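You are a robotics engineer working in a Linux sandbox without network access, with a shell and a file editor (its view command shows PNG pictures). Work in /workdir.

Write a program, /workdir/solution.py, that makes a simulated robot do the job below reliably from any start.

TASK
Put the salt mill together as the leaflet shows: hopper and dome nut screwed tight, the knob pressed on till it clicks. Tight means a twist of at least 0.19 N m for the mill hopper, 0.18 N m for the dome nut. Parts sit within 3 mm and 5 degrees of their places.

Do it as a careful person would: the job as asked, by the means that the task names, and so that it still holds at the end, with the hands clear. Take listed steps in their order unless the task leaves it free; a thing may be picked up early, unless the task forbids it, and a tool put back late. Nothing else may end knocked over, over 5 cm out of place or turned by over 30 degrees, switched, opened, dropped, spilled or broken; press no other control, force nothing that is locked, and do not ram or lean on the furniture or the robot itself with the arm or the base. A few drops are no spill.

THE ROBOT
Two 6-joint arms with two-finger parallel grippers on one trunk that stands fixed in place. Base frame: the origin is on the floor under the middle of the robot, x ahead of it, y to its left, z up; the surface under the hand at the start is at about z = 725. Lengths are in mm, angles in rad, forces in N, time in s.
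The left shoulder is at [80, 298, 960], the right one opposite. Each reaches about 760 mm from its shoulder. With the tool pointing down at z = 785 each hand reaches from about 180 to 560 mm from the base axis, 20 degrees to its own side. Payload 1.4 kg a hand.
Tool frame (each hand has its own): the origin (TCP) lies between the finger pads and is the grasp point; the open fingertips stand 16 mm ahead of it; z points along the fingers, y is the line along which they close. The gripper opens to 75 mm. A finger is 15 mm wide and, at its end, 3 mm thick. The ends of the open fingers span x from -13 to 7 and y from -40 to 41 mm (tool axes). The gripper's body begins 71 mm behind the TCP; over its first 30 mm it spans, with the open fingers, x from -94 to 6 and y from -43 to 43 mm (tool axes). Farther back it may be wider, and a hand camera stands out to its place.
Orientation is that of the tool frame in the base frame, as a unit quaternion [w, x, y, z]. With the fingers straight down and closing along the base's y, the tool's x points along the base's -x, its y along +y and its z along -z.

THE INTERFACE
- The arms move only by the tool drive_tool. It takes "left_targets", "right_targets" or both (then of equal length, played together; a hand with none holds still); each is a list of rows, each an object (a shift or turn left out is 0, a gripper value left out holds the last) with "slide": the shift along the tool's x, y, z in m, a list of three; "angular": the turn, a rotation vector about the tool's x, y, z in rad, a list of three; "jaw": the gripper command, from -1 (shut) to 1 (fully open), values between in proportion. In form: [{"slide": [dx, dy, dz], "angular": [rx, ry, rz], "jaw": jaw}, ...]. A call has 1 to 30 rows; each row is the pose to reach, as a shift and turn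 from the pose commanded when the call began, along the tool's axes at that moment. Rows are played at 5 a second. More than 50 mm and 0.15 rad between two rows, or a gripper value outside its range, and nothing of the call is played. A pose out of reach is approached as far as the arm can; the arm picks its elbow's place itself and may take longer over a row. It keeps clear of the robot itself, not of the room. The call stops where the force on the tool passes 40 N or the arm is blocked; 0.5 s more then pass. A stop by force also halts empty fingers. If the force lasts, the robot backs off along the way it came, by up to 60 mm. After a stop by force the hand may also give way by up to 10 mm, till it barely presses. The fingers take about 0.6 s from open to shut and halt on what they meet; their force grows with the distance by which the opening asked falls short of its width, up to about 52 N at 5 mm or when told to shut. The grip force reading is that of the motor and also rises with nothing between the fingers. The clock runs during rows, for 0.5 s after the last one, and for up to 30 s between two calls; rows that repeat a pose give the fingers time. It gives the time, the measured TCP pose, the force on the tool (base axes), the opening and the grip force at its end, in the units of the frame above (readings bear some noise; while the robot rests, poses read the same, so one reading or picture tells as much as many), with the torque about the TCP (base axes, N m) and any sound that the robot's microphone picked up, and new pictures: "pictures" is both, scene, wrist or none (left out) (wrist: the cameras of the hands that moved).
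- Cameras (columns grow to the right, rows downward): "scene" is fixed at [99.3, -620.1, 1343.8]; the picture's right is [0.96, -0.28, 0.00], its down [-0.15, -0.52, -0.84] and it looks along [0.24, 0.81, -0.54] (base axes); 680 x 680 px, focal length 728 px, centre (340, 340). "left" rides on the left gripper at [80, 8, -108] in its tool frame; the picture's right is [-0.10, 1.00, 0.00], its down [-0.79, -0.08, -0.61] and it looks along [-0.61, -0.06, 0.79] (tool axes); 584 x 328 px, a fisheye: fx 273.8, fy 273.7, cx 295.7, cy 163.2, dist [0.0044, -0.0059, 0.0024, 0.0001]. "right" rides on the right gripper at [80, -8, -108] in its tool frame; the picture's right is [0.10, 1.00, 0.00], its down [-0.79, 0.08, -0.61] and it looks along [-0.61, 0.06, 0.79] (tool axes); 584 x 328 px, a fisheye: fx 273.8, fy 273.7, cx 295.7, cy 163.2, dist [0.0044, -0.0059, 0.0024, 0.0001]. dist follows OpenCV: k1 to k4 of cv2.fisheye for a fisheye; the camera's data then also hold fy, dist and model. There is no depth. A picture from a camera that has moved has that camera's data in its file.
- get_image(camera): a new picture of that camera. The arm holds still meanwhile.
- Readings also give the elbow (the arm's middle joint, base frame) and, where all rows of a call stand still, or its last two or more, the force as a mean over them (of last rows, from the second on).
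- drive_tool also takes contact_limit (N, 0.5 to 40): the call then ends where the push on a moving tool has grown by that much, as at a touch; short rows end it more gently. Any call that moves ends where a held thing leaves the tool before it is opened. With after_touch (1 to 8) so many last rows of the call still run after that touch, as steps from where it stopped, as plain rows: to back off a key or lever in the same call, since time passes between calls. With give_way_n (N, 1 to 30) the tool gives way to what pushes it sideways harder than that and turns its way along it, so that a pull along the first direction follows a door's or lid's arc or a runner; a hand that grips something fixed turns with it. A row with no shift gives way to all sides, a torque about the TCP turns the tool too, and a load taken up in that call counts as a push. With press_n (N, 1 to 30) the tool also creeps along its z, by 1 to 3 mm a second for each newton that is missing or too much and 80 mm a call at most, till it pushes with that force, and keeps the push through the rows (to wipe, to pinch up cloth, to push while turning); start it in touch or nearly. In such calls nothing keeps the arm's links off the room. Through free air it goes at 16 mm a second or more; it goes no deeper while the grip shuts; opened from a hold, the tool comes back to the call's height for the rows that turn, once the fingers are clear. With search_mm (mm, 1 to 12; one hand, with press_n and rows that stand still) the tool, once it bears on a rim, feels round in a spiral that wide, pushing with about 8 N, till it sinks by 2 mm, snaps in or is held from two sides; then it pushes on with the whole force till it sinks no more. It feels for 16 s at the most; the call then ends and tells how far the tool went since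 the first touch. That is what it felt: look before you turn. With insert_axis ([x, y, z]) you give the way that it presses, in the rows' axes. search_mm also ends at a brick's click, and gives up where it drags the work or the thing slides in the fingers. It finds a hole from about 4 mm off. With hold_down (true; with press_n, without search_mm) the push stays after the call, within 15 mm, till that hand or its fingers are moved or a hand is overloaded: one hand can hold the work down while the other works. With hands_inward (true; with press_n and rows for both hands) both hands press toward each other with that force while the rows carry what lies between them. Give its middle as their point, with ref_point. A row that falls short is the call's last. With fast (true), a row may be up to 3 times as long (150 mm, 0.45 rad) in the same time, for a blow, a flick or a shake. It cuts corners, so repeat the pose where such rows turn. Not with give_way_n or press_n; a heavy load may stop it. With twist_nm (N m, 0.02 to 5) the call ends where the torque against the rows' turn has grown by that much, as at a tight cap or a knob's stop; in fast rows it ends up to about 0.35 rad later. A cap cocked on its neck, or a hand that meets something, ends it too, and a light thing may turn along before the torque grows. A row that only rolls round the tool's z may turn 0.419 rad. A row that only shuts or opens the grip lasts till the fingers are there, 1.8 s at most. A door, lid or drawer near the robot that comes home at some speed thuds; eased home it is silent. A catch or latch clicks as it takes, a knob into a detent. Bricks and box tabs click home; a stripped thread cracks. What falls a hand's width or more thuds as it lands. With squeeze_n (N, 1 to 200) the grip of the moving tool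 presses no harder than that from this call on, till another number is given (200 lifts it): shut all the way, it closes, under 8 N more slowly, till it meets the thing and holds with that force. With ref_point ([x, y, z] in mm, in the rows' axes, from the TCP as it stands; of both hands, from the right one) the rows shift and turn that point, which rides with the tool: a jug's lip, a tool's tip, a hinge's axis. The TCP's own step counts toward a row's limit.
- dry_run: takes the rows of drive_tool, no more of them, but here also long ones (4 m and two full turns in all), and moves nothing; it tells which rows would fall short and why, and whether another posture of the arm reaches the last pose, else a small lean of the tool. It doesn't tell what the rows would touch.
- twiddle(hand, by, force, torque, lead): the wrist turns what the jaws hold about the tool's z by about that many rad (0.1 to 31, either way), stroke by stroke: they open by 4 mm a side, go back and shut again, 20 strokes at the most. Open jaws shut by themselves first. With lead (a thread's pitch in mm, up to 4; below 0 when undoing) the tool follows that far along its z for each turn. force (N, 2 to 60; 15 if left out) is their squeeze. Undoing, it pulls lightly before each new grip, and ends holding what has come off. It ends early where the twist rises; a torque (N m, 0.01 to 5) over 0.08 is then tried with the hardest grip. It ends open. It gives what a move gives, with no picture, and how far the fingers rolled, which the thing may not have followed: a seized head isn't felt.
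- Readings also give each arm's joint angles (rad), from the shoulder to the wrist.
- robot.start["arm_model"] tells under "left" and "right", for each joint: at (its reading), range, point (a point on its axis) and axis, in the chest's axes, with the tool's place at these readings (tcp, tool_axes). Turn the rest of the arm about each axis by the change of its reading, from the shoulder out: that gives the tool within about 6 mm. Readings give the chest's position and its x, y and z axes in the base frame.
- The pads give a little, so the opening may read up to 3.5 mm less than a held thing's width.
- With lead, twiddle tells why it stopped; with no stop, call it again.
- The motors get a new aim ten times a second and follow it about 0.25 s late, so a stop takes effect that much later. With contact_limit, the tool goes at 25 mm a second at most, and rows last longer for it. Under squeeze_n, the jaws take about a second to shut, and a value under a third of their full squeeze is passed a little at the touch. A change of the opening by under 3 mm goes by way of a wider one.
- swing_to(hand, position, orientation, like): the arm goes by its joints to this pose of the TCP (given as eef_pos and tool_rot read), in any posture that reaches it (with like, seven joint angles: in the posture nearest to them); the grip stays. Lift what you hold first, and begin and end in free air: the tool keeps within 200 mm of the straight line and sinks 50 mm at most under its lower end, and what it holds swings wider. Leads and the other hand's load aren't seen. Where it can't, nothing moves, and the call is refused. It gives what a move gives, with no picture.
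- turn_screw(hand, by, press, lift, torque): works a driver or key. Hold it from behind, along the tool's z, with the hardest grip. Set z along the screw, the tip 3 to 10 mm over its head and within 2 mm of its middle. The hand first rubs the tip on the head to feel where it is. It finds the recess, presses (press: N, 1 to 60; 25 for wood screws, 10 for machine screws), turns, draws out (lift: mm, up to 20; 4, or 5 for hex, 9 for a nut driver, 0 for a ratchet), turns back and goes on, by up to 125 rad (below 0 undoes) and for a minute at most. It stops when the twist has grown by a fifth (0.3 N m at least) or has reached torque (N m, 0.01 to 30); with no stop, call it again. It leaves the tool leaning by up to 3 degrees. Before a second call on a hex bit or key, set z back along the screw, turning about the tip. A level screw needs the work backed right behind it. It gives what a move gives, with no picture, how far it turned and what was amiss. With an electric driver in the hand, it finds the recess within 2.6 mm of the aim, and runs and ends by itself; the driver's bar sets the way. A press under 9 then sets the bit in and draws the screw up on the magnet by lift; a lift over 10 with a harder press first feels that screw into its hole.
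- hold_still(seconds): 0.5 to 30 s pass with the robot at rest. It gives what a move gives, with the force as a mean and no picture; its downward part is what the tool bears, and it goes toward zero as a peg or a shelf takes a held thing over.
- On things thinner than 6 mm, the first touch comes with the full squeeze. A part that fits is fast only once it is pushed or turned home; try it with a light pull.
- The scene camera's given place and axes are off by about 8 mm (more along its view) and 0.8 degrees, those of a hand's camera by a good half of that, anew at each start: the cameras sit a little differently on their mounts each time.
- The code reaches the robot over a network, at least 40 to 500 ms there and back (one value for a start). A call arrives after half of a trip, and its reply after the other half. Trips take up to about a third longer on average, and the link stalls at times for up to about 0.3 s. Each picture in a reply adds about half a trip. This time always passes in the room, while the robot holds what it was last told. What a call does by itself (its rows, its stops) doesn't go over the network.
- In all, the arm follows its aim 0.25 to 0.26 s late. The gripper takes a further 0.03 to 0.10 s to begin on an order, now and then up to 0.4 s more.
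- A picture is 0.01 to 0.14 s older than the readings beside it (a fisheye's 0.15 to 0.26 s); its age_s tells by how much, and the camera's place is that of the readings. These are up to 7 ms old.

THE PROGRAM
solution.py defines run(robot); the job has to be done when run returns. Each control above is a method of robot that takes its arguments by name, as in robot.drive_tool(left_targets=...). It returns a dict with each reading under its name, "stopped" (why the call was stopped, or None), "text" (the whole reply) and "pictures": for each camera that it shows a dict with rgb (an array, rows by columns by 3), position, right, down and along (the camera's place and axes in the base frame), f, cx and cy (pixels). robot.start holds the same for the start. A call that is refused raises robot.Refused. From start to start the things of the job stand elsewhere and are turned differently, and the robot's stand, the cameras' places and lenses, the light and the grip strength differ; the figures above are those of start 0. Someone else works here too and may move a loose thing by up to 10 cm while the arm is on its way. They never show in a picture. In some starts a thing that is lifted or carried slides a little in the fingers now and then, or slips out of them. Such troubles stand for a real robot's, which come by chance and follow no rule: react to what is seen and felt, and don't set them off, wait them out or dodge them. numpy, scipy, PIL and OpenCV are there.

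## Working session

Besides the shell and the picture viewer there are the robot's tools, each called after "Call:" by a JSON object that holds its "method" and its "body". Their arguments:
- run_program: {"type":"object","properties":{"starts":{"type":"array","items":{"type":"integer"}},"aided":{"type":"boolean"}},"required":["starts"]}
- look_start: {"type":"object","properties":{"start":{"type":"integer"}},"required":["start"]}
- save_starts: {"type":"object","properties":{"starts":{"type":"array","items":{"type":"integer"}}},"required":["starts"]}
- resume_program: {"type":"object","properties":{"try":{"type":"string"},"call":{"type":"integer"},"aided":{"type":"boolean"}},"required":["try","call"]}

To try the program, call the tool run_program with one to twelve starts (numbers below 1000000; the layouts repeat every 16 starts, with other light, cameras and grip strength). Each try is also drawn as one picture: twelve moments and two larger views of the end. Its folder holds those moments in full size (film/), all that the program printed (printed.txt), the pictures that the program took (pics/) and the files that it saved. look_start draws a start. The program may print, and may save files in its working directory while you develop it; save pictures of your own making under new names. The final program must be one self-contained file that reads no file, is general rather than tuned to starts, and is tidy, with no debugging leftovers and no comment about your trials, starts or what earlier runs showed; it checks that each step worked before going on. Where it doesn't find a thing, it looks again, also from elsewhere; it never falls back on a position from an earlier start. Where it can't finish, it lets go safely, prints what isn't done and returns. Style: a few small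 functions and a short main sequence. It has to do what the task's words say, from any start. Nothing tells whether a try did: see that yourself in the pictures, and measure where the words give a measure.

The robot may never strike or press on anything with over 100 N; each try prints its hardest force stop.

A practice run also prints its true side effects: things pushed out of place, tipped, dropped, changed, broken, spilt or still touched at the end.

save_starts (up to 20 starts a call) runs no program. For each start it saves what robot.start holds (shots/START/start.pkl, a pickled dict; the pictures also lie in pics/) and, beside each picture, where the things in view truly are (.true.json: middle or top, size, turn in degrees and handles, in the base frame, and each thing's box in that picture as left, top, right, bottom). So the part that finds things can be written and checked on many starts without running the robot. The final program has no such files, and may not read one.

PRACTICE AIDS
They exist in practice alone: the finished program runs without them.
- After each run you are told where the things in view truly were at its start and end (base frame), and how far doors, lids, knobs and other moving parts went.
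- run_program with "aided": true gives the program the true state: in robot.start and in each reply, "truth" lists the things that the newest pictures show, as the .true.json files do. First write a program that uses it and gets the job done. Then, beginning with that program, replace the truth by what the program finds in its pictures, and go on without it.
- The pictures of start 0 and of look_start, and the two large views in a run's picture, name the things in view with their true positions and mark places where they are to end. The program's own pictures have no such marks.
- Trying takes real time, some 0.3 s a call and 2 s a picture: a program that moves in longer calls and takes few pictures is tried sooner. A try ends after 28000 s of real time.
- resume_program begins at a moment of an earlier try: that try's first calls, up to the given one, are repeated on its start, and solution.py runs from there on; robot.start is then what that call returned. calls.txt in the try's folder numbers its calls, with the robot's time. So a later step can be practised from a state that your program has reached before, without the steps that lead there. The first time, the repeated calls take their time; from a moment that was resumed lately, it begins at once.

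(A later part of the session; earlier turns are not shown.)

View /workdir/v/a.png

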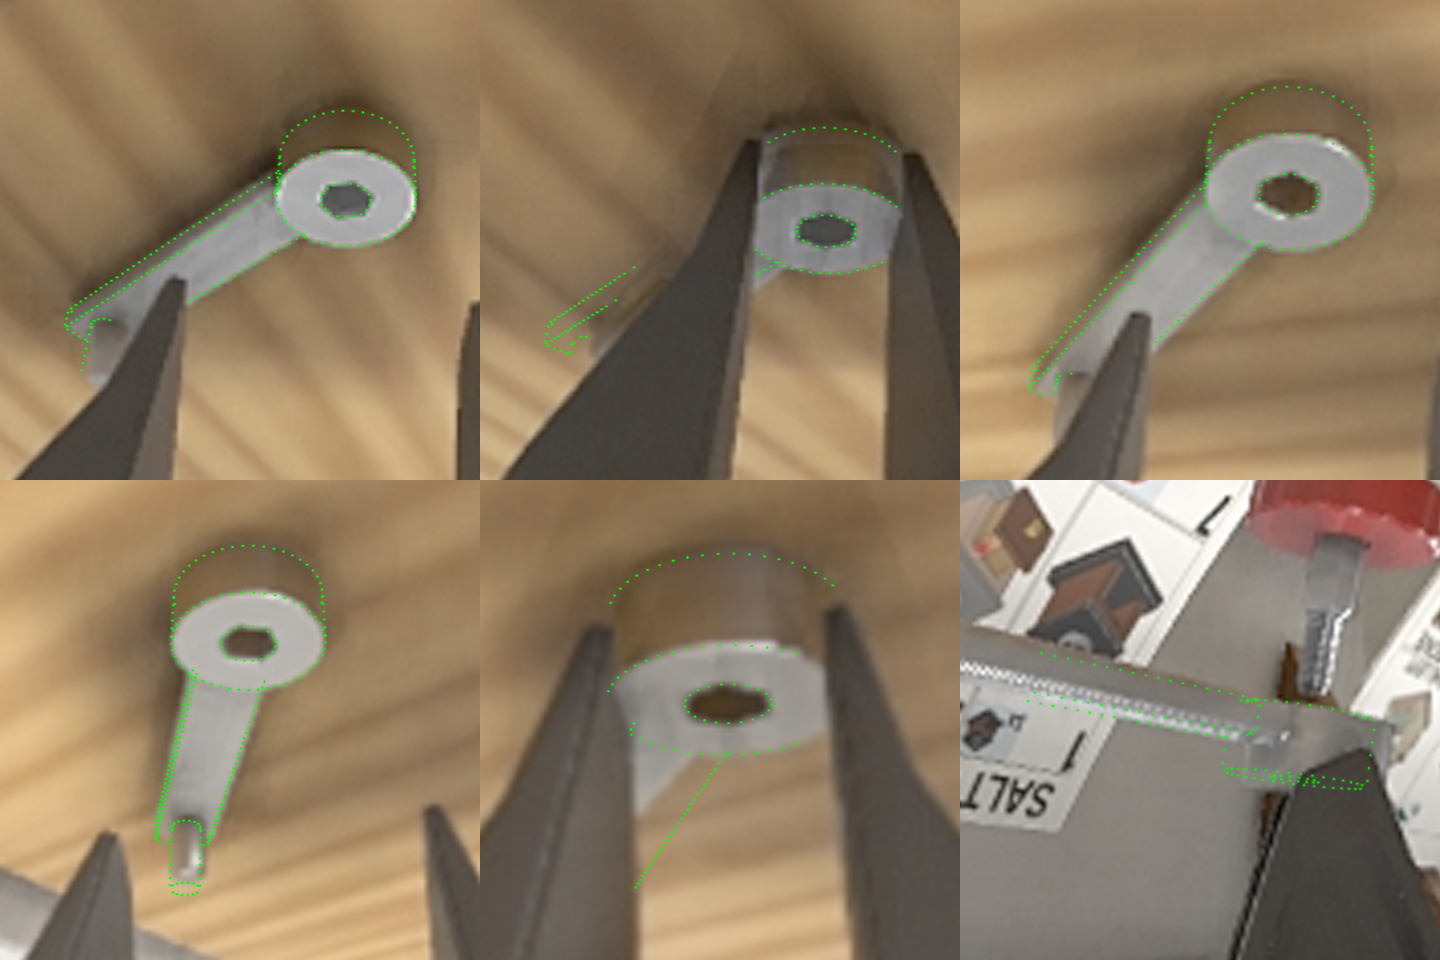

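```bash
cd /workdir && ls && wc -l src/*.py dev/*.py && cat mk.sh && cat src/a_geometry.py src/b_camera.py
```

```text
G0.pkl
__pycache__
core.py
dev
lib0.py
mk.sh
old
pics
runs
shots
solution.py
src
start0
t.py
t2.py
t3.py
util.py
v
  153 src/a_geometry.py
  226 src/b_camera.py
  209 src/c_shapes.py
  152 src/d_arm.py
   58 src/e_find.py
  203 src/f_bench.py
  153 src/g_hands.py
  268 src/h_steps.py
   63 dev/rec.py
   30 dev/x1.py
   13 dev/x2.py
   17 dev/x3.py
   47 dev/x4.py
    8 dev/x5.py
   15 dev/x6.py
   10 dev/x7.py
 1625 total
#!/bin/bash
cd /workdir; cat src/*.py dev/rec.py "$@" > solution.py; python3 -m py_compile solution.py
from collections import namedtuple
from itertools import combinations, product

import cv2
import numpy as np
from scipy.sparse import coo_matrix
from scipy.sparse.csgraph import connected_components
from scipy.spatial import ConvexHull
from scipy.spatial.distance import cdist
from scipy.spatial.transform import Rotation

TABLE = 725.0
UP = np.array([0.0, 0.0, 1.0])
SIGN = {"left": -1, "right": 1}


# ---------------------------------------------------------------- geometry

def rot(vector):
    return Rotation.from_rotvec(vector).as_matrix()


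def rotvec(matrix):
    return Rotation.from_matrix(matrix).as_rotvec()


def turn(axis, angle):
    """Rotation about the x, y or z axis (0, 1 or 2)."""
    matrix, (i, j) = np.eye(3), ((1, 2), (2, 0), (0, 1))[axis]
    matrix[i, i] = matrix[j, j] = np.cos(angle)
    matrix[j, i], matrix[i, j] = np.sin(angle), -np.sin(angle)
    return matrix


def frame(position=(0, 0, 0), rotation=np.eye(3)):
    pose = np.eye(4)
    pose[:3, :3], pose[:3, 3] = rotation, position
    return pose


def upright(position, yaw=0.0):
    return frame(position, turn(2, yaw))


def tool(position, yaw=0.0, pitch=0.0, roll=0.0):
    """Tool pose: fingers down, leaning forward by pitch and heading along yaw (degrees)."""
    yaw, pitch, roll = np.radians([yaw, pitch, roll])
    return frame(position, turn(2, yaw) @ turn(1, np.pi - pitch) @ turn(0, roll))


def tool_angles(pose):
    return Rotation.from_matrix(pose[:3, :3] * [-1, 1, -1]).as_euler("ZYX", degrees=True) * [1, -1, -1]


def moved(pose, shift):
    return frame(shift) @ pose


def apply(pose, points):
    return np.asarray(points, float) @ pose[:3, :3].T + pose[:3, 3]


def inverse(pose):
    return frame(-pose[:3, :3].T @ pose[:3, 3], pose[:3, :3].T)


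def heading(pose):
    return np.arctan2(pose[1, 0], pose[0, 0])


def wrap(angle, period=2 * np.pi):
    return (angle + period / 2) % period - period / 2


def tilt(pose):
    return np.arccos(np.clip(pose[2, 2], -1, 1))


def unit(vectors):
    return vectors / np.maximum(np.linalg.norm(vectors, axis=-1, keepdims=True), 1e-9)


def skew(vectors):
    return np.cross(np.eye(3), vectors[..., None, :])


# ---------------------------------------------------------------- the arm's kinematics

LINKS = np.array([(0, 0, 0), (20, 0, 0), (0, 0, 264), (-60, 0, 245), (0, 0, 73.9), (0, 0, 0), (44, 0, 166.4)])
AXES = (2, 1, 1, 1, 0, 2)
LOWEST = np.array([-1.6, -1.45, 0.45, -1.47, 0.12, -1.98])
HIGHEST = np.array([1.9, 1.95, 2.9, 1.47, 3.02, 1.98])
MASSES = ((1.5, (0, 0, 130)), (1.0, (-55, 0, 125)), (0.5, (-50, 0, 55)), (0.4, (0, 0, 0)), (0.65, (5, 0, 75)))


def shoulder(side):
    return np.array([60.0, -300.0 * SIGN[side], 960.0])


def senses(side):
    return np.array([SIGN[side], 1, 1, 1, SIGN[side], SIGN[side]])


def chain(side, q):
    """Frames of the six links and of the tool."""
    angles = senses(side) * (q - [0, 0, 0, 0, np.pi / 2, 0])
    frames = [frame(shoulder(side))]
    for link, axis, angle in zip(LINKS, AXES, angles):
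        frames.append(frames[-1] @ frame(link, turn(axis, angle)))
    return np.array(frames[1:] + [frames[-1] @ frame(LINKS[6])])


def jacobian(side, frames, point):
    axes = frames[range(6), :3, AXES] * senses(side)[:, None]
    return np.vstack([np.cross(axes, point - frames[:6, :3, 3]).T, axes.T])


def gravity_torque(side, frames):
    torque = np.zeros(6)
    for link, (mass, centre) in enumerate(MASSES, 1):
        torque[:link + 1] -= 0.00981 * mass * jacobian(side, frames, apply(frames[link], centre))[2, :link + 1]
    return torque


def joints_for(side, pose):
    """Joint angles for a tool pose; beyond its reach the elbow is straight."""
    wrist = apply(pose, -LINKS[6]) - shoulder(side)
    azimuth = np.arctan2(wrist[1], wrist[0])
    local = turn(2, -azimuth) @ pose[:3, :3]
    swing, lean = -np.arcsin(np.clip(local[1, 2], -1, 1)), np.arctan2(local[0, 2], local[2, 2]) % (2 * np.pi)
    roll = heading(turn(0, -swing) @ turn(1, -lean) @ local)
    out = np.hypot(*wrist[:2]) - LINKS[1, 0] - LINKS[4, 2] * np.sin(lean)
    high = wrist[2] - LINKS[4, 2] * np.cos(lean)
    upper, fore = np.linalg.norm(LINKS[2:4], axis=1)
    bend = np.arccos(np.clip((out ** 2 + high ** 2 - upper ** 2 - fore ** 2) / (2 * upper * fore), -1, 1))
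    lift = np.arctan2(out, high) - np.arctan2(fore * np.sin(bend), upper + fore * np.cos(bend))
    elbow = bend + np.arctan2(-LINKS[3, 0], LINKS[3, 2])
    return senses(side) * [azimuth, lift, elbow, lean - lift - elbow, swing, roll] + [0, 0, 0, 0, np.pi / 2, 0]


def joints_read(side, reply):
    """The motors' angles, from the coarse reading of the joints and the finer one of the tool."""
    q = np.radians(np.round(np.degrees(np.delete(reply[f"{side}_joint angles"], 2)), 1))
    frames, weights = chain(side, q), np.array([0.005] * 3 + [0.85] * 3)
    rotation = Rotation.from_quat(np.roll(reply[f"{side}_tool_rot"], -1)).as_matrix()
    miss = np.r_[reply[f"{side}_eef_pos"] - frames[6, :3, 3], rotvec(rotation @ frames[6, :3, :3].T)] * weights
    slopes = jacobian(side, frames, frames[6, :3, 3]) * weights[:, None]
    return q + np.linalg.solve(slopes.T @ slopes + np.eye(6), slopes.T @ miss)


def slack(q):
    """How far the joints are from their limits (rad)."""
    return min(np.min(q - LOWEST), np.min(HIGHEST - q))


# ---------------------------------------------------------------- hand cameras and calibration by sight

# An arm's errors: joint offsets (rad), sag (rad per N m), camera shift (mm) and camera turn (rad).
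USUAL_ERRORS = np.r_[np.zeros(7), 0.0008, 0.001, 0.008, 0.01, np.zeros(7)]
ERROR_SPREAD = np.r_[0.03, 0.01, 0.01, 0.04, 0.04, 0.06, 1e-6, 0.0005, 0.001, 0.004, 0.005, 1e-6, 6, 4, 6, [0.006] * 3]
PLAY = np.array([0.0025, 0.002, 0.002, 0.0025, 0.003, 0.003])
SIFT = cv2.SIFT_create(contrastThreshold=0.012, enable_precise_upscale=True)


def camera_mount(side):
    along = unit(np.array([-0.6083, 0.0608 * SIGN[side], 0.7914]))
    right = unit(np.cross(along, -UP)) * -1
    return frame((79.6, -7.96 * SIGN[side], -107.6), np.array([right, np.cross(along, right), along]).T)


def true_joints(side, q, errors):
    return q + errors[:6] + errors[6:12] * gravity_torque(side, chain(side, q))


def finger_corners(opening, sign):
    tip = [(x, sign * (opening / 2 + y), 16) for x in (-6, 6) for y in (0, 3)]
    root = [(x, sign * (opening / 2 + y), -62) for x in (-90, 6) for y in (0, 24)]
    return np.array(tip + root, float)


class View:
    """A picture of a hand camera, with the pose from which it was taken."""

    def __init__(self, side, picture, opening, lag, stand):
        self.side, self.rgb, self.opening, self.stand = side, picture["rgb"], opening, stand
        self.focal = np.array([picture["f"], picture["fy"]])
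        self.centre = np.array([picture["cx"], picture["cy"]])
        self.bend = np.r_[np.array(picture["dist"])[::-1], 1.0]
        axes = Rotation.from_matrix(np.array([picture["right"], picture["down"], picture["along"]]).T).as_matrix()
        self.q = joints_for(side, frame(picture["position"], axes) @ inverse(camera_mount(side))) + lag
        self.load = gravity_torque(side, chain(side, self.q))
        self.play = np.zeros(6)
        self.place(USUAL_ERRORS)
        self.tones = cv2.GaussianBlur(np.sqrt(self.rgb.astype(np.float32) + 10), (0, 0), 0.6)
        self.free = self.free_of_hand()
        keys, words = SIFT.detectAndCompute(cv2.cvtColor(self.rgb, cv2.COLOR_RGB2GRAY), self.free)
        self.spots = np.array([key.pt for key in keys]).reshape(-1, 2)
        self.words = np.sqrt(words / words.sum(1, keepdims=True)) if keys else np.zeros((0, 128), np.float32)

    def place(self, errors):
        """Sets the pose of hand and camera; returns its derivative by the arm's errors."""
        frames = self.stand @ chain(self.side, self.q + errors[:6] + errors[6:12] * self.load + self.play)
        self.hand, mount = frames[6], camera_mount(self.side)
        self.pose = self.hand @ frame(mount[:3, 3] + errors[12:15], rot(errors[15:]) @ mount[:3, :3])
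        joints = jacobian(self.side, frames, self.pose[:3, 3])
        return np.hstack([joints, joints * self.load, np.kron(np.eye(2), self.hand[:3, :3])])

    def pixels(self, points):
        local = (points - self.pose[:3, 3]) @ self.pose[:3, :3]
        off = np.maximum(np.hypot(local[..., 0], local[..., 1]), 1e-9)
        angle = np.arctan2(off, local[..., 2])
        return local[..., :2] * (angle * np.polyval(self.bend, angle ** 2) / off)[..., None] * self.focal + self.centre

    def slopes(self, points):
        """Derivative of the pixels by the points."""
        return np.stack([self.pixels(points + 0.01 * step) - self.pixels(points) for step in np.eye(3)], -1) * 100

    def rays(self, pixels):
        flat = (pixels - self.centre) / self.focal
        angle = bent = np.linalg.norm(flat, axis=-1, keepdims=True)
        for _ in range(3):
            angle = bent / np.polyval(self.bend, angle ** 2)
        return np.concatenate([unit(flat) * np.sin(angle), np.cos(angle)], -1) @ self.pose[:3, :3].T

    def shows(self, pixels):
        size = np.array(self.rgb.shape[1::-1])
        return (np.abs(pixels - size / 2) < size / 2 - 8).all(-1) & (np.linalg.norm(pixels - self.centre, axis=-1) < 275)

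    def colour(self, points):
        """Median log of red and of blue over green at the points that are in view."""
        pixels = self.pixels(points)
        tones = self.tones[tuple(pixels[self.shows(pixels)].astype(int).T[::-1])]
        return np.median(2 * np.log(tones[:, ::2] / tones[:, 1:2]), 0) if len(tones) else np.zeros(2)

    def sees(self, points):
        """Which points are in the picture and clear of the hand."""
        pixels = self.pixels(points)
        seen = self.shows(pixels)
        seen[seen] = self.free[tuple(pixels[seen].astype(int).T[::-1])]
        return seen

    def cover(self, points, margin=0):
        """Mask of the convex hull of points."""
        mask = np.zeros(self.rgb.shape[:2], np.uint8)
        cv2.fillConvexPoly(mask, cv2.convexHull(np.round(self.pixels(points)).astype(np.int32)), 1)
        return cv2.dilate(mask, np.ones((2 * margin + 1,) * 2, np.uint8))

    def free_of_hand(self, margin=12):
        rows, columns = np.indices(self.rgb.shape[:2])
        free = (np.hypot(columns - self.centre[0], rows - self.centre[1]) < 285).astype(np.uint8)
        body = [(x, y, -60) for x in (-90, 6) for y in np.linspace(-50, 50, 5)] + [(10, y, -100) for y in (-50, 50)]
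        for corners in (finger_corners(self.opening, 1), finger_corners(self.opening, -1), body):
            free &= 1 - self.cover(apply(self.hand, corners), margin)
        return free


def alike(words, others, allowed=None):
    """Index pairs of features that clearly match each other."""
    distance = np.sqrt(np.maximum(2 - 2 * words @ others.T, 0))
    if min(distance.shape) < 2:
        return np.zeros(0, int), np.zeros(0, int)
    if allowed is not None:
        distance[~allowed] = 0.7
    best, (first, second) = distance.argmin(1), np.partition(distance, 1, 1)[:, :2].T
    good = np.nonzero((first < 0.75 * second) & (distance.argmin(0)[best] == np.arange(len(best))))[0]
    return good, best[good]


def tracks_in(views):
    """Features seen in three views or more, as rows of (track, view, feature)."""
    starts = np.cumsum([0] + [len(view.spots) for view in views])
    links = []
    for i, j in combinations(range(len(views)), 2):
        a, b = alike(views[i].words, views[j].words)
        if len(a) >= 16:
            rays = [view.rays(view.spots[k]) @ view.pose[:3, :3] for view, k in ((views[i], a), (views[j], b))]
            _, fits = cv2.findEssentialMat(*[r[:, :2] / r[:, 2:] for r in rays], np.eye(3), cv2.RANSAC, 0.99, 0.004)
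            if fits is not None and fits.sum() >= 14:
                links.append(np.c_[starts[i] + a, starts[j] + b][fits.ravel() > 0])
    links = np.vstack(links)
    _, track = connected_components(coo_matrix((np.ones(len(links)), links.T), (starts[-1],) * 2), directed=False)
    owner = np.searchsorted(starts, np.arange(starts[-1]), "right") - 1
    size = np.bincount(track)
    good = (size >= 3) & (np.bincount(np.unique(np.c_[track, owner], axis=0)[:, 0]) == size)
    keep = np.nonzero(good[track])[0]
    return np.unique(track[keep], return_inverse=True)[1], owner[keep], keep - starts[owner[keep]]


def sightings(view, points, spots, scale):
    """Robustly weighted pixel errors, with their derivatives by the points and by the camera's pose."""
    miss = view.pixels(points) - spots
    weight = 2.5 / (1 + (miss ** 2).sum(1) / scale ** 2) ** (0.5 if scale > 1 else 1)
    by_point = view.slopes(points) * weight[:, None, None]
    by_pose = np.concatenate([-by_point, by_point @ skew(points - view.pose[:3, 3])], 2)
    return miss * weight[:, None], by_point, by_pose


class Sight:
    """Landmarks of the room, and the errors of both arms as their cameras reveal them."""

    def __init__(self, views):
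        self.errors = {side: USUAL_ERRORS for side in SIGN}
        track, owner, feature = tracks_in(views)
        seen = [(track[owner == k], view.spots[feature[owner == k]]) for k, view in enumerate(views)]
        lines, ends = np.zeros((track.max() + 1, 3, 3)) + 1e-3 * np.eye(3), np.zeros((track.max() + 1, 3, 1))
        for view, (index, spots) in zip(views, seen):
            rays = view.rays(spots)
            across = np.eye(3) - rays[:, :, None] * rays[:, None, :]
            lines[index] += across
            ends[index] += across @ view.pose[:3, 3:]
        self.points = np.linalg.solve(lines, ends + 1e-3 * np.array([[500], [0], [TABLE]]))[..., 0]
        for step in range(22):
            spread = self.adjust(views, seen, max(0.8, 25 * 0.78 ** step))
        self.spread = {side: spread[18 * k:18 * k + 18, 18 * k:18 * k + 18] for k, side in enumerate(SIGN)}
        self.remember(views, seen, [view.words[feature[owner == k]] for k, view in enumerate(views)])

    def adjust(self, views, seen, scale):
        """One step of bundle adjustment."""
        count, size = len(views), 36 + 6 * len(views)
        poses, pull = np.zeros((6 * count, 6 * count)), np.zeros(6 * count)
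        points, drag = np.zeros((len(self.points), 3, 3)) + 1e-5 * np.eye(3), np.zeros((len(self.points), 3))
        mixed, by_error = np.zeros((len(self.points), 3, 6 * count)), np.zeros((6 * count, size))
        for k, (view, (index, spots)) in enumerate(zip(views, seen)):
            own, arm = slice(6 * k, 6 * k + 6), 18 * list(SIGN).index(view.side)
            by_error[own, arm:arm + 18] = view.place(self.errors[view.side])
            by_error[own, 36 + 6 * k:42 + 6 * k] = by_error[own, arm:arm + 6]
            miss, by_point, by_pose = sightings(view, self.points[index], spots, scale)
            poses[own, own] = np.einsum("nij,nik->jk", by_pose, by_pose)
            pull[own] = np.einsum("nij,ni->j", by_pose, miss)
            points[index] += by_point.transpose(0, 2, 1) @ by_point
            drag[index] += np.einsum("nij,ni->nj", by_point, miss)
            mixed[index, :, own] = by_point.transpose(0, 2, 1) @ by_pose
        solved = np.linalg.solve(points, np.concatenate([mixed, drag[..., None]], 2))
        reduced = np.c_[poses, pull] - mixed.reshape(-1, 6 * count).T @ solved.reshape(-1, 6 * count + 1)
        prior = np.r_[ERROR_SPREAD, ERROR_SPREAD, np.tile(PLAY, count)] ** -2
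        state = np.concatenate(list(self.errors.values()) + [view.play for view in views])
        spread = np.linalg.inv(by_error.T @ reduced[:, :-1] @ by_error + np.diag(prior))
        step = -spread @ (by_error.T @ reduced[:, -1] + prior * (state - np.r_[USUAL_ERRORS, USUAL_ERRORS, np.zeros(6 * count)]))
        self.points -= solved @ np.r_[by_error @ step, 1]
        self.errors = dict(zip(SIGN, (state + step)[:36].reshape(2, 18)))
        for view, play in zip(views, (state + step)[36:].reshape(-1, 6)):
            view.play = play
            view.place(self.errors[view.side])
        return spread

    def remember(self, views, seen, words):
        """Keeps the landmarks that are well placed, each with its looks from all views."""
        kept, firmness = [], np.zeros((len(self.points), 3, 3))
        for view, (index, spots), word in zip(views, seen, words):
            good = np.linalg.norm(view.pixels(self.points[index]) - spots, axis=1) < 1.0
            slopes = view.slopes(self.points[index[good]])
            firmness[index[good]] += slopes.transpose(0, 2, 1) @ slopes
            kept.append((index[good], word[good]))
        index, word = map(np.concatenate, zip(*kept))
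        firm = (np.linalg.eigvalsh(firmness)[:, 0] > 0.01) & (np.bincount(index, minlength=len(firmness)) >= 3)
        self.owner, self.words = index[firm[index]], word[firm[index]]

    def locate(self, view):
        """Finds a new view's true pose from the landmarks, and learns the arm's errors further."""
        errors, prior = self.errors[view.side], np.diag(np.r_[np.zeros(18), PLAY ** -2])
        prior[:18, :18] = np.linalg.inv(self.spread[view.side])
        view.place(errors)
        points = self.points[self.owner]
        distance = np.sqrt(np.maximum(2 - 2 * view.words @ self.words.T, 0))
        distance[cdist(view.spots, view.pixels(points)) > 14] = 1
        good = np.nonzero(distance.min(1) < 0.5)[0]
        points, spots, change = points[distance[good].argmin(1)], view.spots[good], np.zeros(24)
        for scale in (8, 5, 3, 2, 1.2, 0.9, 0.9, 0.9):
            by_error = view.place(errors + change[:18])
            miss, _, by_pose = sightings(view, points, spots, scale)
            slopes = 0.5 * by_pose.reshape(-1, 6) @ np.c_[by_error, by_error[:, :6]]
            spread = np.linalg.inv(slopes.T @ slopes + prior)
            change -= spread @ (slopes.T @ miss.ravel() * 0.5 + prior @ change)
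            view.play = change[18:]
        self.errors[view.side] = errors + change[:18]
        self.spread[view.side] = spread[:18, :18]
        view.place(self.errors[view.side])
        view.support = int((np.linalg.norm(view.pixels(points) - spots, axis=1) < 1.2).sum())
        return view
```

```bash
cd /workdir && cat src/c_shapes.py src/d_arm.py
```

```text
# ---------------------------------------------------------------- shapes

def pairs(curve):
    return np.stack([curve[:-1], curve[1:]], 1)


class Lathe:
    """A solid of revolution; its profile runs from the foot outward and up, as (radius, height)."""

    def __init__(self, profile, pose=np.eye(4), sharp=0.6):
        self.profile, self.pose, self.sharp = np.array(profile, float), pose, sharp
        (_, low), (radius, high) = self.profile.min(0), self.profile.max(0)
        self.corners = apply(pose, list(product((-radius, radius), (-radius, radius), (low, high))))
        self.corner = np.array([0, low - 40])
        width, height = ((self.profile.max(0) + 40 - self.corner) * 4).astype(int)
        inside = np.zeros((height, width), np.uint8)
        cv2.fillPoly(inside, [np.round((self.profile - self.corner) * 4).astype(np.int32)], 1)
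        self.field = (cv2.distanceTransform(1 - inside, cv2.DIST_L2, 5) - cv2.distanceTransform(inside, cv2.DIST_L2, 5)).T / 4

    def distance(self, points):
        local = apply(inverse(self.pose), points)
        cell = (np.stack([np.hypot(local[..., 0], local[..., 1]), local[..., 2]], -1) - self.corner) * 4 + 0.5
        near = np.clip(cell, 0, np.array(self.field.shape) - 1)
        return self.field[near[..., 0].astype(int), near[..., 1].astype(int)] + np.abs(cell - near).max(-1) / 4

    def edges(self, eye, step):
        """Short lines, as pairs of points, that show as edges from the eye: sharp rims and the outline."""
        eye, lines = apply(inverse(self.pose), eye), [np.zeros((0, 2, 3))]
        spokes = lambda angle, at: np.stack(np.broadcast_arrays(at[0] * np.cos(angle), at[0] * np.sin(angle), at[1]), -1)
        grazing = lambda at, way: at[0] * way[1] + (eye[2] - at[1]) * way[0]
        bearing, away = np.arctan2(eye[1], eye[0]), np.hypot(*eye[:2]) + 1e-6
        ends = np.roll(self.profile, -1, 0)
        ways = unit(ends - self.profile)
        for start, end, way, before in zip(self.profile, ends, ways, np.roll(ways, 1, 0)):
            if start[0] > 0:
                angles = np.linspace(0, 2 * np.pi, int(6.3 * start[0] / step) + 6)
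                facing = [away * np.cos(angles[1:] - angles[1] / 2) * w[1] > grazing(start, w) for w in (way, before)]
                lines.append(pairs(spokes(bearing + angles, start))[(facing[0] != facing[1]) | (way @ before < self.sharp)])
            if way[1] > 0.1:
                at = np.linspace(start, end, int(np.linalg.norm(end - start) / step) + 2).T
                side = grazing(at, way) / (away * way[1])
                if np.abs(side).max() < 1:
                    lines += [pairs(spokes(bearing + sign * np.arccos(side), at)) for sign in (-1, 1)]
        return apply(self.pose, np.vstack(lines))


class Hull:
    """A convex solid given by its corners."""

    def __init__(self, corners):
        self.corners = np.array(corners, float)
        hull = ConvexHull(self.corners)
        self.planes = np.unique(hull.equations.round(6), axis=0)
        self.lines = {tuple(sorted(np.delete(corner, k))) for face, corner in enumerate(hull.simplices) for k in range(3)
                      if hull.equations[face, :3] @ hull.equations[hull.neighbors[face, k], :3] < 0.9}

    def distance(self, points):
        return (points @ self.planes[:, :3].T + self.planes[:, 3]).max(-1)

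    def edges(self, eye, step):
        ends = [self.corners[list(line)] for line in self.lines]
        return np.vstack([pairs(np.linspace(a, b, int(np.linalg.norm(b - a) / step) + 2)) for a, b in ends])


def box(xs, ys, zs):
    return Hull(list(product(xs, ys, zs)))


def ring(inner, outer, low, high, pose=np.eye(4)):
    return Lathe([(inner, low), (outer, low), (outer, high), (inner, high)], pose)


def dome(radius, low, high):
    return [(radius * np.cos(a), low + (high - low) * np.sin(a)) for a in np.linspace(0, np.pi / 2, 7)[:-1]] + [(0, high)]


class Shape:
    """Several solids. tint is the log of red and of blue over green, compared with the table's."""

    def __init__(self, *solids, tint=None):
        self.solids, self.tint = solids, tint
        corners = np.vstack([solid.corners for solid in solids])
        self.low, self.high = corners.min(0), corners.max(0)
        self.middle, self.half = (self.low + self.high) / 2, (self.high - self.low) / 2
        scattered = np.random.default_rng(0).uniform(self.low, self.high, (3000, 3))
        self.inside = scattered[self.distance(scattered, 1) < -0.5][:120]

    def distance(self, points, reach):
        nearest = (np.abs(points - self.middle) - self.half).max(-1)
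        near = nearest < reach
        if near.any():
            nearest[near] = np.min([solid.distance(points[near]) for solid in self.solids], 0)
        return nearest


def distance_to(things, points, reach=1):
    """Distance of points from the nearest of things (pairs of shape and pose); it is exact within reach."""
    nearest = np.full(np.shape(points)[:-1], 999.0)
    for shape, pose in things:
        nearest = np.minimum(nearest, shape.distance(apply(inverse(pose), points), reach))
    return nearest


# Each part has its origin in the middle of its foot; the base's bay and the drawer's front face -x.
SHAPES = {
    "base": Shape(box((-57.2, 57.2), (-57.2, 57.2), (0, 11.3)), box((-44.6, 44.6), (29.4, 44.6), (11.3, 51)),
                  box((-44.6, 44.6), (-44.6, -29.4), (11.3, 51)), box((35, 44.6), (-29.4, 29.4), (11.3, 51)),
                  box((-44.6, 44.6), (-44.6, 44.6), (51, 65.5)), box((-49.6, 49.6), (-49.6, 49.6), (65.5, 71.3)),
                  Lathe([(18.2, 71.3), (24, 71.3), (24, 80.4), (22.7, 81.7), (19.5, 81.7), (18.2, 80.4)], sharp=0.8)),
    "hopper": Shape(ring(25.1, 28.7, 0, 55), tint=(0.39, -0.35)),
    "drawer": Shape(box((-39, 39), (23, 28), (0, 36)), box((-39, 39), (-28, -23), (0, 36)), box((34, 39), (-23, 23), (0, 36)),
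                    box((-39, 34), (-23, 23), (0, 4)), box((-45, -39), (-35, 35), (0, 42)),
                    Lathe([(0, 0), (2.5, 0), (2.5, 9), (8, 10), (8, 16), (5, 19), (0, 19)], frame((-45, 0, 21), turn(1, -np.pi / 2)))),
    "lid": Shape(Lathe([(6.8, 0), (24.3, 0), (24.3, 5), (28.8, 5), (28.8, 9), (13, 9), (13, 23.5), (6.8, 23.5)]), tint=(-0.26, 0.35)),
    "burr ring": Shape(ring(12.4, 17.7, 0, 19.5), tint=(-0.18, 0.24)),
    "collar": Shape(ring(5, 16.6, 0, 9), tint=(0.66, 0.32)),
    "crank": Shape(ring(4.4, 12.2, 0, 10), box((11, 77.5), (-6, 6), (0, 5)), ring(0, 3.2, 5, 20, frame((70, 0, 0))), tint=(-0.21, 0.39)),
    "spindle rest": Shape(box((-30, 30), (-30, 30), (0, 15.5)), tint=(-0.08, 0.05)),
    "spindle": Shape(Lathe([(0, 0), (2.5, 0), (2.5, 10), (11.5, 10), (6, 26), (6, 87), (4.4, 87), (4.4, 109), (2.9, 109), (2.9, 121), (0, 121)])),
    "dome nut": Shape(Lathe([(0, 0), (13.1, 0)] + dome(13.1, 10, 20)), tint=(0.02, -0.45)),
    "knob": Shape(Lathe([(0, 0), (10.6, 0), (13, 9), (14.5, 17)] + dome(14.8, 22, 34)), tint=(-0.07, 0.0)),
}
FINGER = [(x, y, z) for z, xs, ys in ((16, (-3, 7), (0, 2)), (-55, (-70, 7), (0, 26))) for x in xs for y in ys]
FINGERS = {sign: Shape(Hull(np.array(FINGER) * [1, sign, 1])) for sign in (-1, 1)}
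PALM = Shape(box((-94, 7), (-70, 70), (-110, -52)), box((-75, -13), (-31, 31), (-195, -110)))


def hand_shapes(pose, opening):
    return [(PALM, pose)] + [(FINGERS[sign], pose @ frame((0, sign * opening / 2, 0))) for sign in (-1, 1)]


# ---------------------------------------------------------------- fitting shapes to pictures

SIGHT_LINE = np.r_[1.2, 2.2, np.arange(3.5, 40, 2.5), np.arange(42, 150, 5)][:, None, None]


def edges_of(shape, pose, eye, step):
    return apply(pose, np.vstack([solid.edges(apply(inverse(pose), eye), step) for solid in shape.solids])).transpose(1, 0, 2)


def outline(things, view, others):
    """Points on the visible edges of things, with their pixels and the edges' normals there."""
    eye = view.pose[:3, 3]
    starts, ends = np.hstack([edges_of(shape, pose, eye, max(np.linalg.norm(eye - pose[:3, 3]) / 90, shape.half.min() / 7))
                              for shape, pose in things])
    points = (starts + ends) / 2
    pixels, along = view.pixels(points), view.pixels(ends) - view.pixels(starts)
    seen = view.shows(pixels) & (np.linalg.norm(along, axis=1) > 0.8)
    line = points[seen] + SIGHT_LINE * unit(eye - points[seen])
    seen[seen] = ((distance_to(things + others, line) > -0.6).all(0)
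                  & (distance_to(hand_shapes(view.hand, view.opening), line[2:]) > 0.7).all(0))
    return points[seen], pixels[seen], unit(along[seen]) @ [[0, 1], [-1, 0]]


def edge_strength(view, pixels, normals, reach):
    """How strongly the picture shows an edge at half-pixel steps along the normals, from 0 to 1."""
    offsets = np.arange(-2 * reach - 1, 2 * reach + 2)[:, None] / 2
    lines = [pixels[:, None] + offsets * normals[:, None] + side * normals[:, None, ::-1] * [1, -1] for side in (-1.2, 0, 1.2)]
    colours = sum(cv2.remap(view.tones, line.astype(np.float32), None, cv2.INTER_CUBIC) for line in lines) / 3
    change = np.linalg.norm(colours[:, 2:] - colours[:, :-2], axis=2)
    return change / (change + 0.5)


def fit(things, views, spread, others, pivot, axes=np.eye(3)):
    """Fits things as one body to the edges in views. spread is the uncertainty: 3 shifts along axes, 3 turns about pivot.

    Returns the body's motion, and the share of the expected edges that were found, less what chance would give.
    """
    spread, motion = np.maximum(spread, 1e-5), np.eye(4)
    change, chance = np.zeros(6), np.random.default_rng(0)
    for reach, scales in ((16, (1, 1, 0.5, 0.25, 0.1)), (8, (0.2, 0.1)), (4, ())):
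        slopes, strengths = [], []
        for view in views:
            points, pixels, normals = outline([(shape, motion @ pose) for shape, pose in things], view, others)
            if len(points):
                across = np.einsum("ni,nij->nj", normals, view.slopes(points))
                slopes.append(np.c_[across @ axes, np.cross(points - pivot - axes @ change[:3], across) @ axes])
                strengths.append(edge_strength(view, pixels, normals, reach))
        if sum(map(len, slopes)) < 12:
            return np.eye(4), 0.0
        slopes, strengths = np.vstack(slopes), np.vstack(strengths)
        step = np.zeros(6)
        for scale in scales:
            tries = step + np.r_[np.zeros((1, 6)), chance.normal(size=(1200, 6))] * spread * scale
            cells = np.clip(np.round(2 * (tries @ slopes.T + reach)), 0, 4 * reach).astype(int)
            scores = strengths[np.arange(len(slopes)), cells].mean(1) - 0.004 * (((change + tries) / spread) ** 2).sum(1)
            step = tries[scores.argmax()]
        step, share = snap(slopes, strengths, step, change, spread)
        change = change + step
        motion = frame(pivot + axes @ change[:3], rot(axes @ change[3:])) @ frame(-pivot)
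    return motion, share


def snap(slopes, strengths, step, change, spread):
    """Refines a step of the pose so that each point falls on the nearest edge."""
    before, middle, after = strengths[:, :-2], strengths[:, 1:-1], strengths[:, 2:]
    peaks = np.where((middle > before) & (middle >= after), middle, 0)
    places = np.arange(middle.shape[1]) - middle.shape[1] // 2 + (after - before) / np.maximum(4 * middle - 2 * before - 2 * after, 1e-6)
    rows = np.arange(len(slopes))
    for width in (1.4, 1.0, 0.8, 0.7, 0.7):
        misses = places / 2 - (slopes @ step)[:, None]
        pulls = peaks ** 2 * np.exp(-0.5 * (misses / width) ** 2)
        miss, weight = misses[rows, pulls.argmax(1)], pulls.max(1) * 4
        step = step + np.linalg.solve(slopes.T @ (slopes * weight[:, None]) + np.diag(spread ** -2),
                                      slopes.T @ (weight * miss) - (change + step) / spread ** 2)
    clear = peaks > 0.3
    return step, (clear & (np.abs(misses) < 0.8)).any(1).mean() - 1.6 * (clear & (np.abs(misses) > 0.8)).mean()


# ---------------------------------------------------------------- moving a soft arm

STIFFNESS = np.array([80.0, 80, 80, 40, 10, 10])
FRICTION = np.array([0.004, 0.022, 0.013, 0.013, 0.0105, 0.0115])
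SCATTER = np.array([0.002, 0.005, 0.005, 0.005, 0.003, 0.003])
BACKLASH = np.array([0.0027, 0.001, 0.0, 0.0005, 0.0023, 0.0015])


class Trouble(Exception):
    """A step did not go as planned; it may be tried again."""


def between(start, end, step):
    """Poses on the straight way from start to end."""
    a, b = tool_angles(start), tool_angles(end)
    count = int(max(np.linalg.norm(end[:3, 3] - start[:3, 3]) / step, np.linalg.norm(b - a) / 5)) + 1
    return [tool(row[:3], *row[3:]) for row in np.linspace(np.r_[start[:3, 3], a], np.r_[end[:3, 3], b], count + 1)[1:]]


class Arm:
    """One arm. Poses are true ones; q are the motors' readings and aim is their command."""

    def __init__(self, robot, side):
        self.robot, self.side = robot, side
        self.stand, self.errors, self.play, self.lag = np.eye(4), USUAL_ERRORS, np.zeros(6), np.zeros(6)
        self.q, self.sag, self.friction, self.held, self.grip = np.zeros(6), np.zeros(6), FRICTION, None, None
        self.read(robot.start)
        self.relax()

    def read(self, reply):
        q = joints_read(self.side, reply)
        self.lag = np.clip(self.lag - (q - self.q), -BACKLASH, BACKLASH)
        self.play = self.play * np.exp(-4 * np.abs(q - self.q).max())
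        self.q, self.opening, self.text = q, reply[f"{self.side}_grip_width"], reply["text"]

    def relax(self):
        """Commands the pose in which the arm stands, which ends any push and makes the command known."""
        self.aim = np.clip(self.q, LOWEST - 0.04, HIGHEST + 0.04)
        pose = chain(self.side, self.aim)[6]
        quaternion = np.roll(Rotation.from_matrix(pose[:3, :3]).as_quat(), 1)
        self.read(self.robot.swing_to(hand=self.side, position=pose[:3, 3].tolist(), orientation=quaternion.tolist()))

    @property
    def joints(self):
        return true_joints(self.side, self.q + self.lag, self.errors) + self.play

    @property
    def pose(self):
        return self.frames(self.joints)[6]

    def frames(self, joints):
        return self.stand @ chain(self.side, joints)

    def joints_at(self, pose):
        return joints_for(self.side, inverse(self.stand) @ pose)

    def readings_at(self, pose):
        joints = self.joints_at(pose)
        q = joints - (self.joints - self.q)
        return q + joints - self.play - true_joints(self.side, q + self.lag, self.errors)

    def lead(self, q, force, torque=(0, 0, 0)):
        """By how much the command must lead the joints for the hand to exert a force (N) and torque (N m)."""
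        frames = self.frames(q + self.joints - self.q)
        return jacobian(self.side, frames, frames[6, :3, 3]).T @ np.r_[np.array(force) / 1000, torque] / STIFFNESS

    def drive(self, aims, opening=None, **options):
        """Plays joint commands as rows."""
        jaw = {} if opening is None else {"jaw": float(np.clip(opening / 37.5 - 1, -1, 1))}
        aims = self.smoothed(aims)
        for first in range(0, len(aims), 30):
            part, back = aims[first:first + 30], inverse(chain(self.side, self.aim)[6])
            steps = [back @ chain(self.side, aim)[6] for aim in part]
            rows = [{"slide": (step[:3, 3] / 1000).tolist(), "angular": rotvec(step[:3, :3]).tolist(), **jaw} for step in steps]
            reply = self.robot.drive_tool(**{f"{self.side}_targets": rows}, **options)
            self.read(reply)
            self.aim = part[-1]
            if reply["stopped"]:
                self.relax()
                raise Trouble(reply["stopped"])

    def aims_for(self, poses):
        """Commands that lead each joint through poses by its friction."""
        aims, expected = [self.aim], self.q
        for q in map(self.readings_at, poses):
            way = np.sign(q - expected) * (np.abs(q - expected) > 0.002)
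            kept = expected + self.sag + np.clip(aims[-1] - expected - self.sag, -self.friction, self.friction)
            aims.append(np.where(way, q + self.sag + way * (self.friction + BACKLASH) + np.abs(way) * self.lag, kept))
            expected = np.where(way, q, expected)
        return aims[1:]

    def smoothed(self, aims):
        """Puts in commands between those that are too far apart for a row."""
        rows, rest = [self.aim], list(np.clip(aims, LOWEST - 0.04, HIGHEST + 0.04))
        while rest:
            step = inverse(chain(self.side, rows[-1])[6]) @ chain(self.side, rest[0])[6]
            if np.linalg.norm(step[:3, 3]) > 48 or np.linalg.norm(rotvec(step[:3, :3])) > 0.145:
                rest.insert(0, (rows[-1] + rest[0]) / 2)
            else:
                rows.append(rest.pop(0))
        return rows[1:]

    def follow(self, poses, opening=None, force=(0, 0, 0), rest=1, **options):
        aims = [aim + self.lead(aim, force) for aim in self.aims_for(poses)]
        self.drive(aims + aims[-1:] * rest, opening, **options)

    def go(self, pose, step=25, **how):
        self.follow(between(self.pose, pose, step), **how)

    def rise(self, height, step=10):
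        self.go(moved(self.pose, height * UP), step)

    def jaws(self, opening, **options):
        self.drive([self.aim] * 2, opening, **options)

    def nudge(self, change, brace=0):
        """Turns some joints a little; the others rest in the middle of their friction."""
        way = np.sign(change)
        self.drive([self.q + self.sag + brace + change + way * (self.friction + BACKLASH) + np.abs(way) * self.lag] * 2)

    def dip(self, depth):
        """Lowers the hand by the shoulder alone, which keeps it in line better than all joints together."""
        self.nudge(np.eye(6)[1] * depth / np.hypot(*(self.pose[:3, 3] - shoulder(self.side))[:2]), -0.003 * np.eye(6)[2])

    def settle(self, goal, point, tolerance=0.5, height=1.5, gap=0, tries=12):
        """Brings a point of the hand to where the goal has it, or to a dip of gap above that, by the fewest joints."""
        for _ in range(tries):
            frames = self.frames(self.joints)
            slopes = jacobian(self.side, frames, apply(frames[6], point))
            miss = np.r_[apply(goal, point) - apply(frames[6], point), rotvec(goal[:3, :3] @ frames[6, :3, :3].T)]
            weights = np.diag(1 / np.r_[tolerance, tolerance, height, 0.022, 0.022, 0.035])
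            weights[:2, 2] = -bool(gap) * slopes[:2, 1] / slopes[2, 1] / tolerance
            slopes, miss = weights @ slopes, weights @ (miss + gap * slopes[:, 1] / slopes[2, 1])
            if np.hypot(*miss[:2]) < 1 and np.abs(miss).max() < 1:
                return
            changes = [np.linalg.pinv(slopes * used) @ miss * used for used in np.array(list(product((0, 1), repeat=6)))[1:]]
            change = min(changes, key=lambda change: ((miss - slopes @ change) ** 2).sum() + 0.1 * ((slopes * SCATTER * (change != 0)) ** 2).sum())
            before = self.q
            self.nudge(change)
            self.learn_friction(before, np.sign(change))

    def learn_friction(self, before, way):
        """After a free move from the joint angles before, notes how much lead each joint has needed."""
        surplus = way * (self.aim - self.q - self.sag) - np.abs(way) * self.friction
        surplus = np.where(way * (self.q - before) > 0.002, surplus, np.maximum(surplus, 0.005) * np.abs(way)).clip(-0.012, 0.012)
        self.sag = np.clip(self.sag + 0.18 * way * surplus, -0.8 * FRICTION, 0.8 * FRICTION)
        self.friction = np.clip(self.friction + 0.18 * surplus, 0.6 * FRICTION, 1.5 * FRICTION)

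    def picture(self):
        return View(self.side, self.robot.get_image(camera=self.side)["pictures"][self.side], self.opening, self.lag, self.stand)
```

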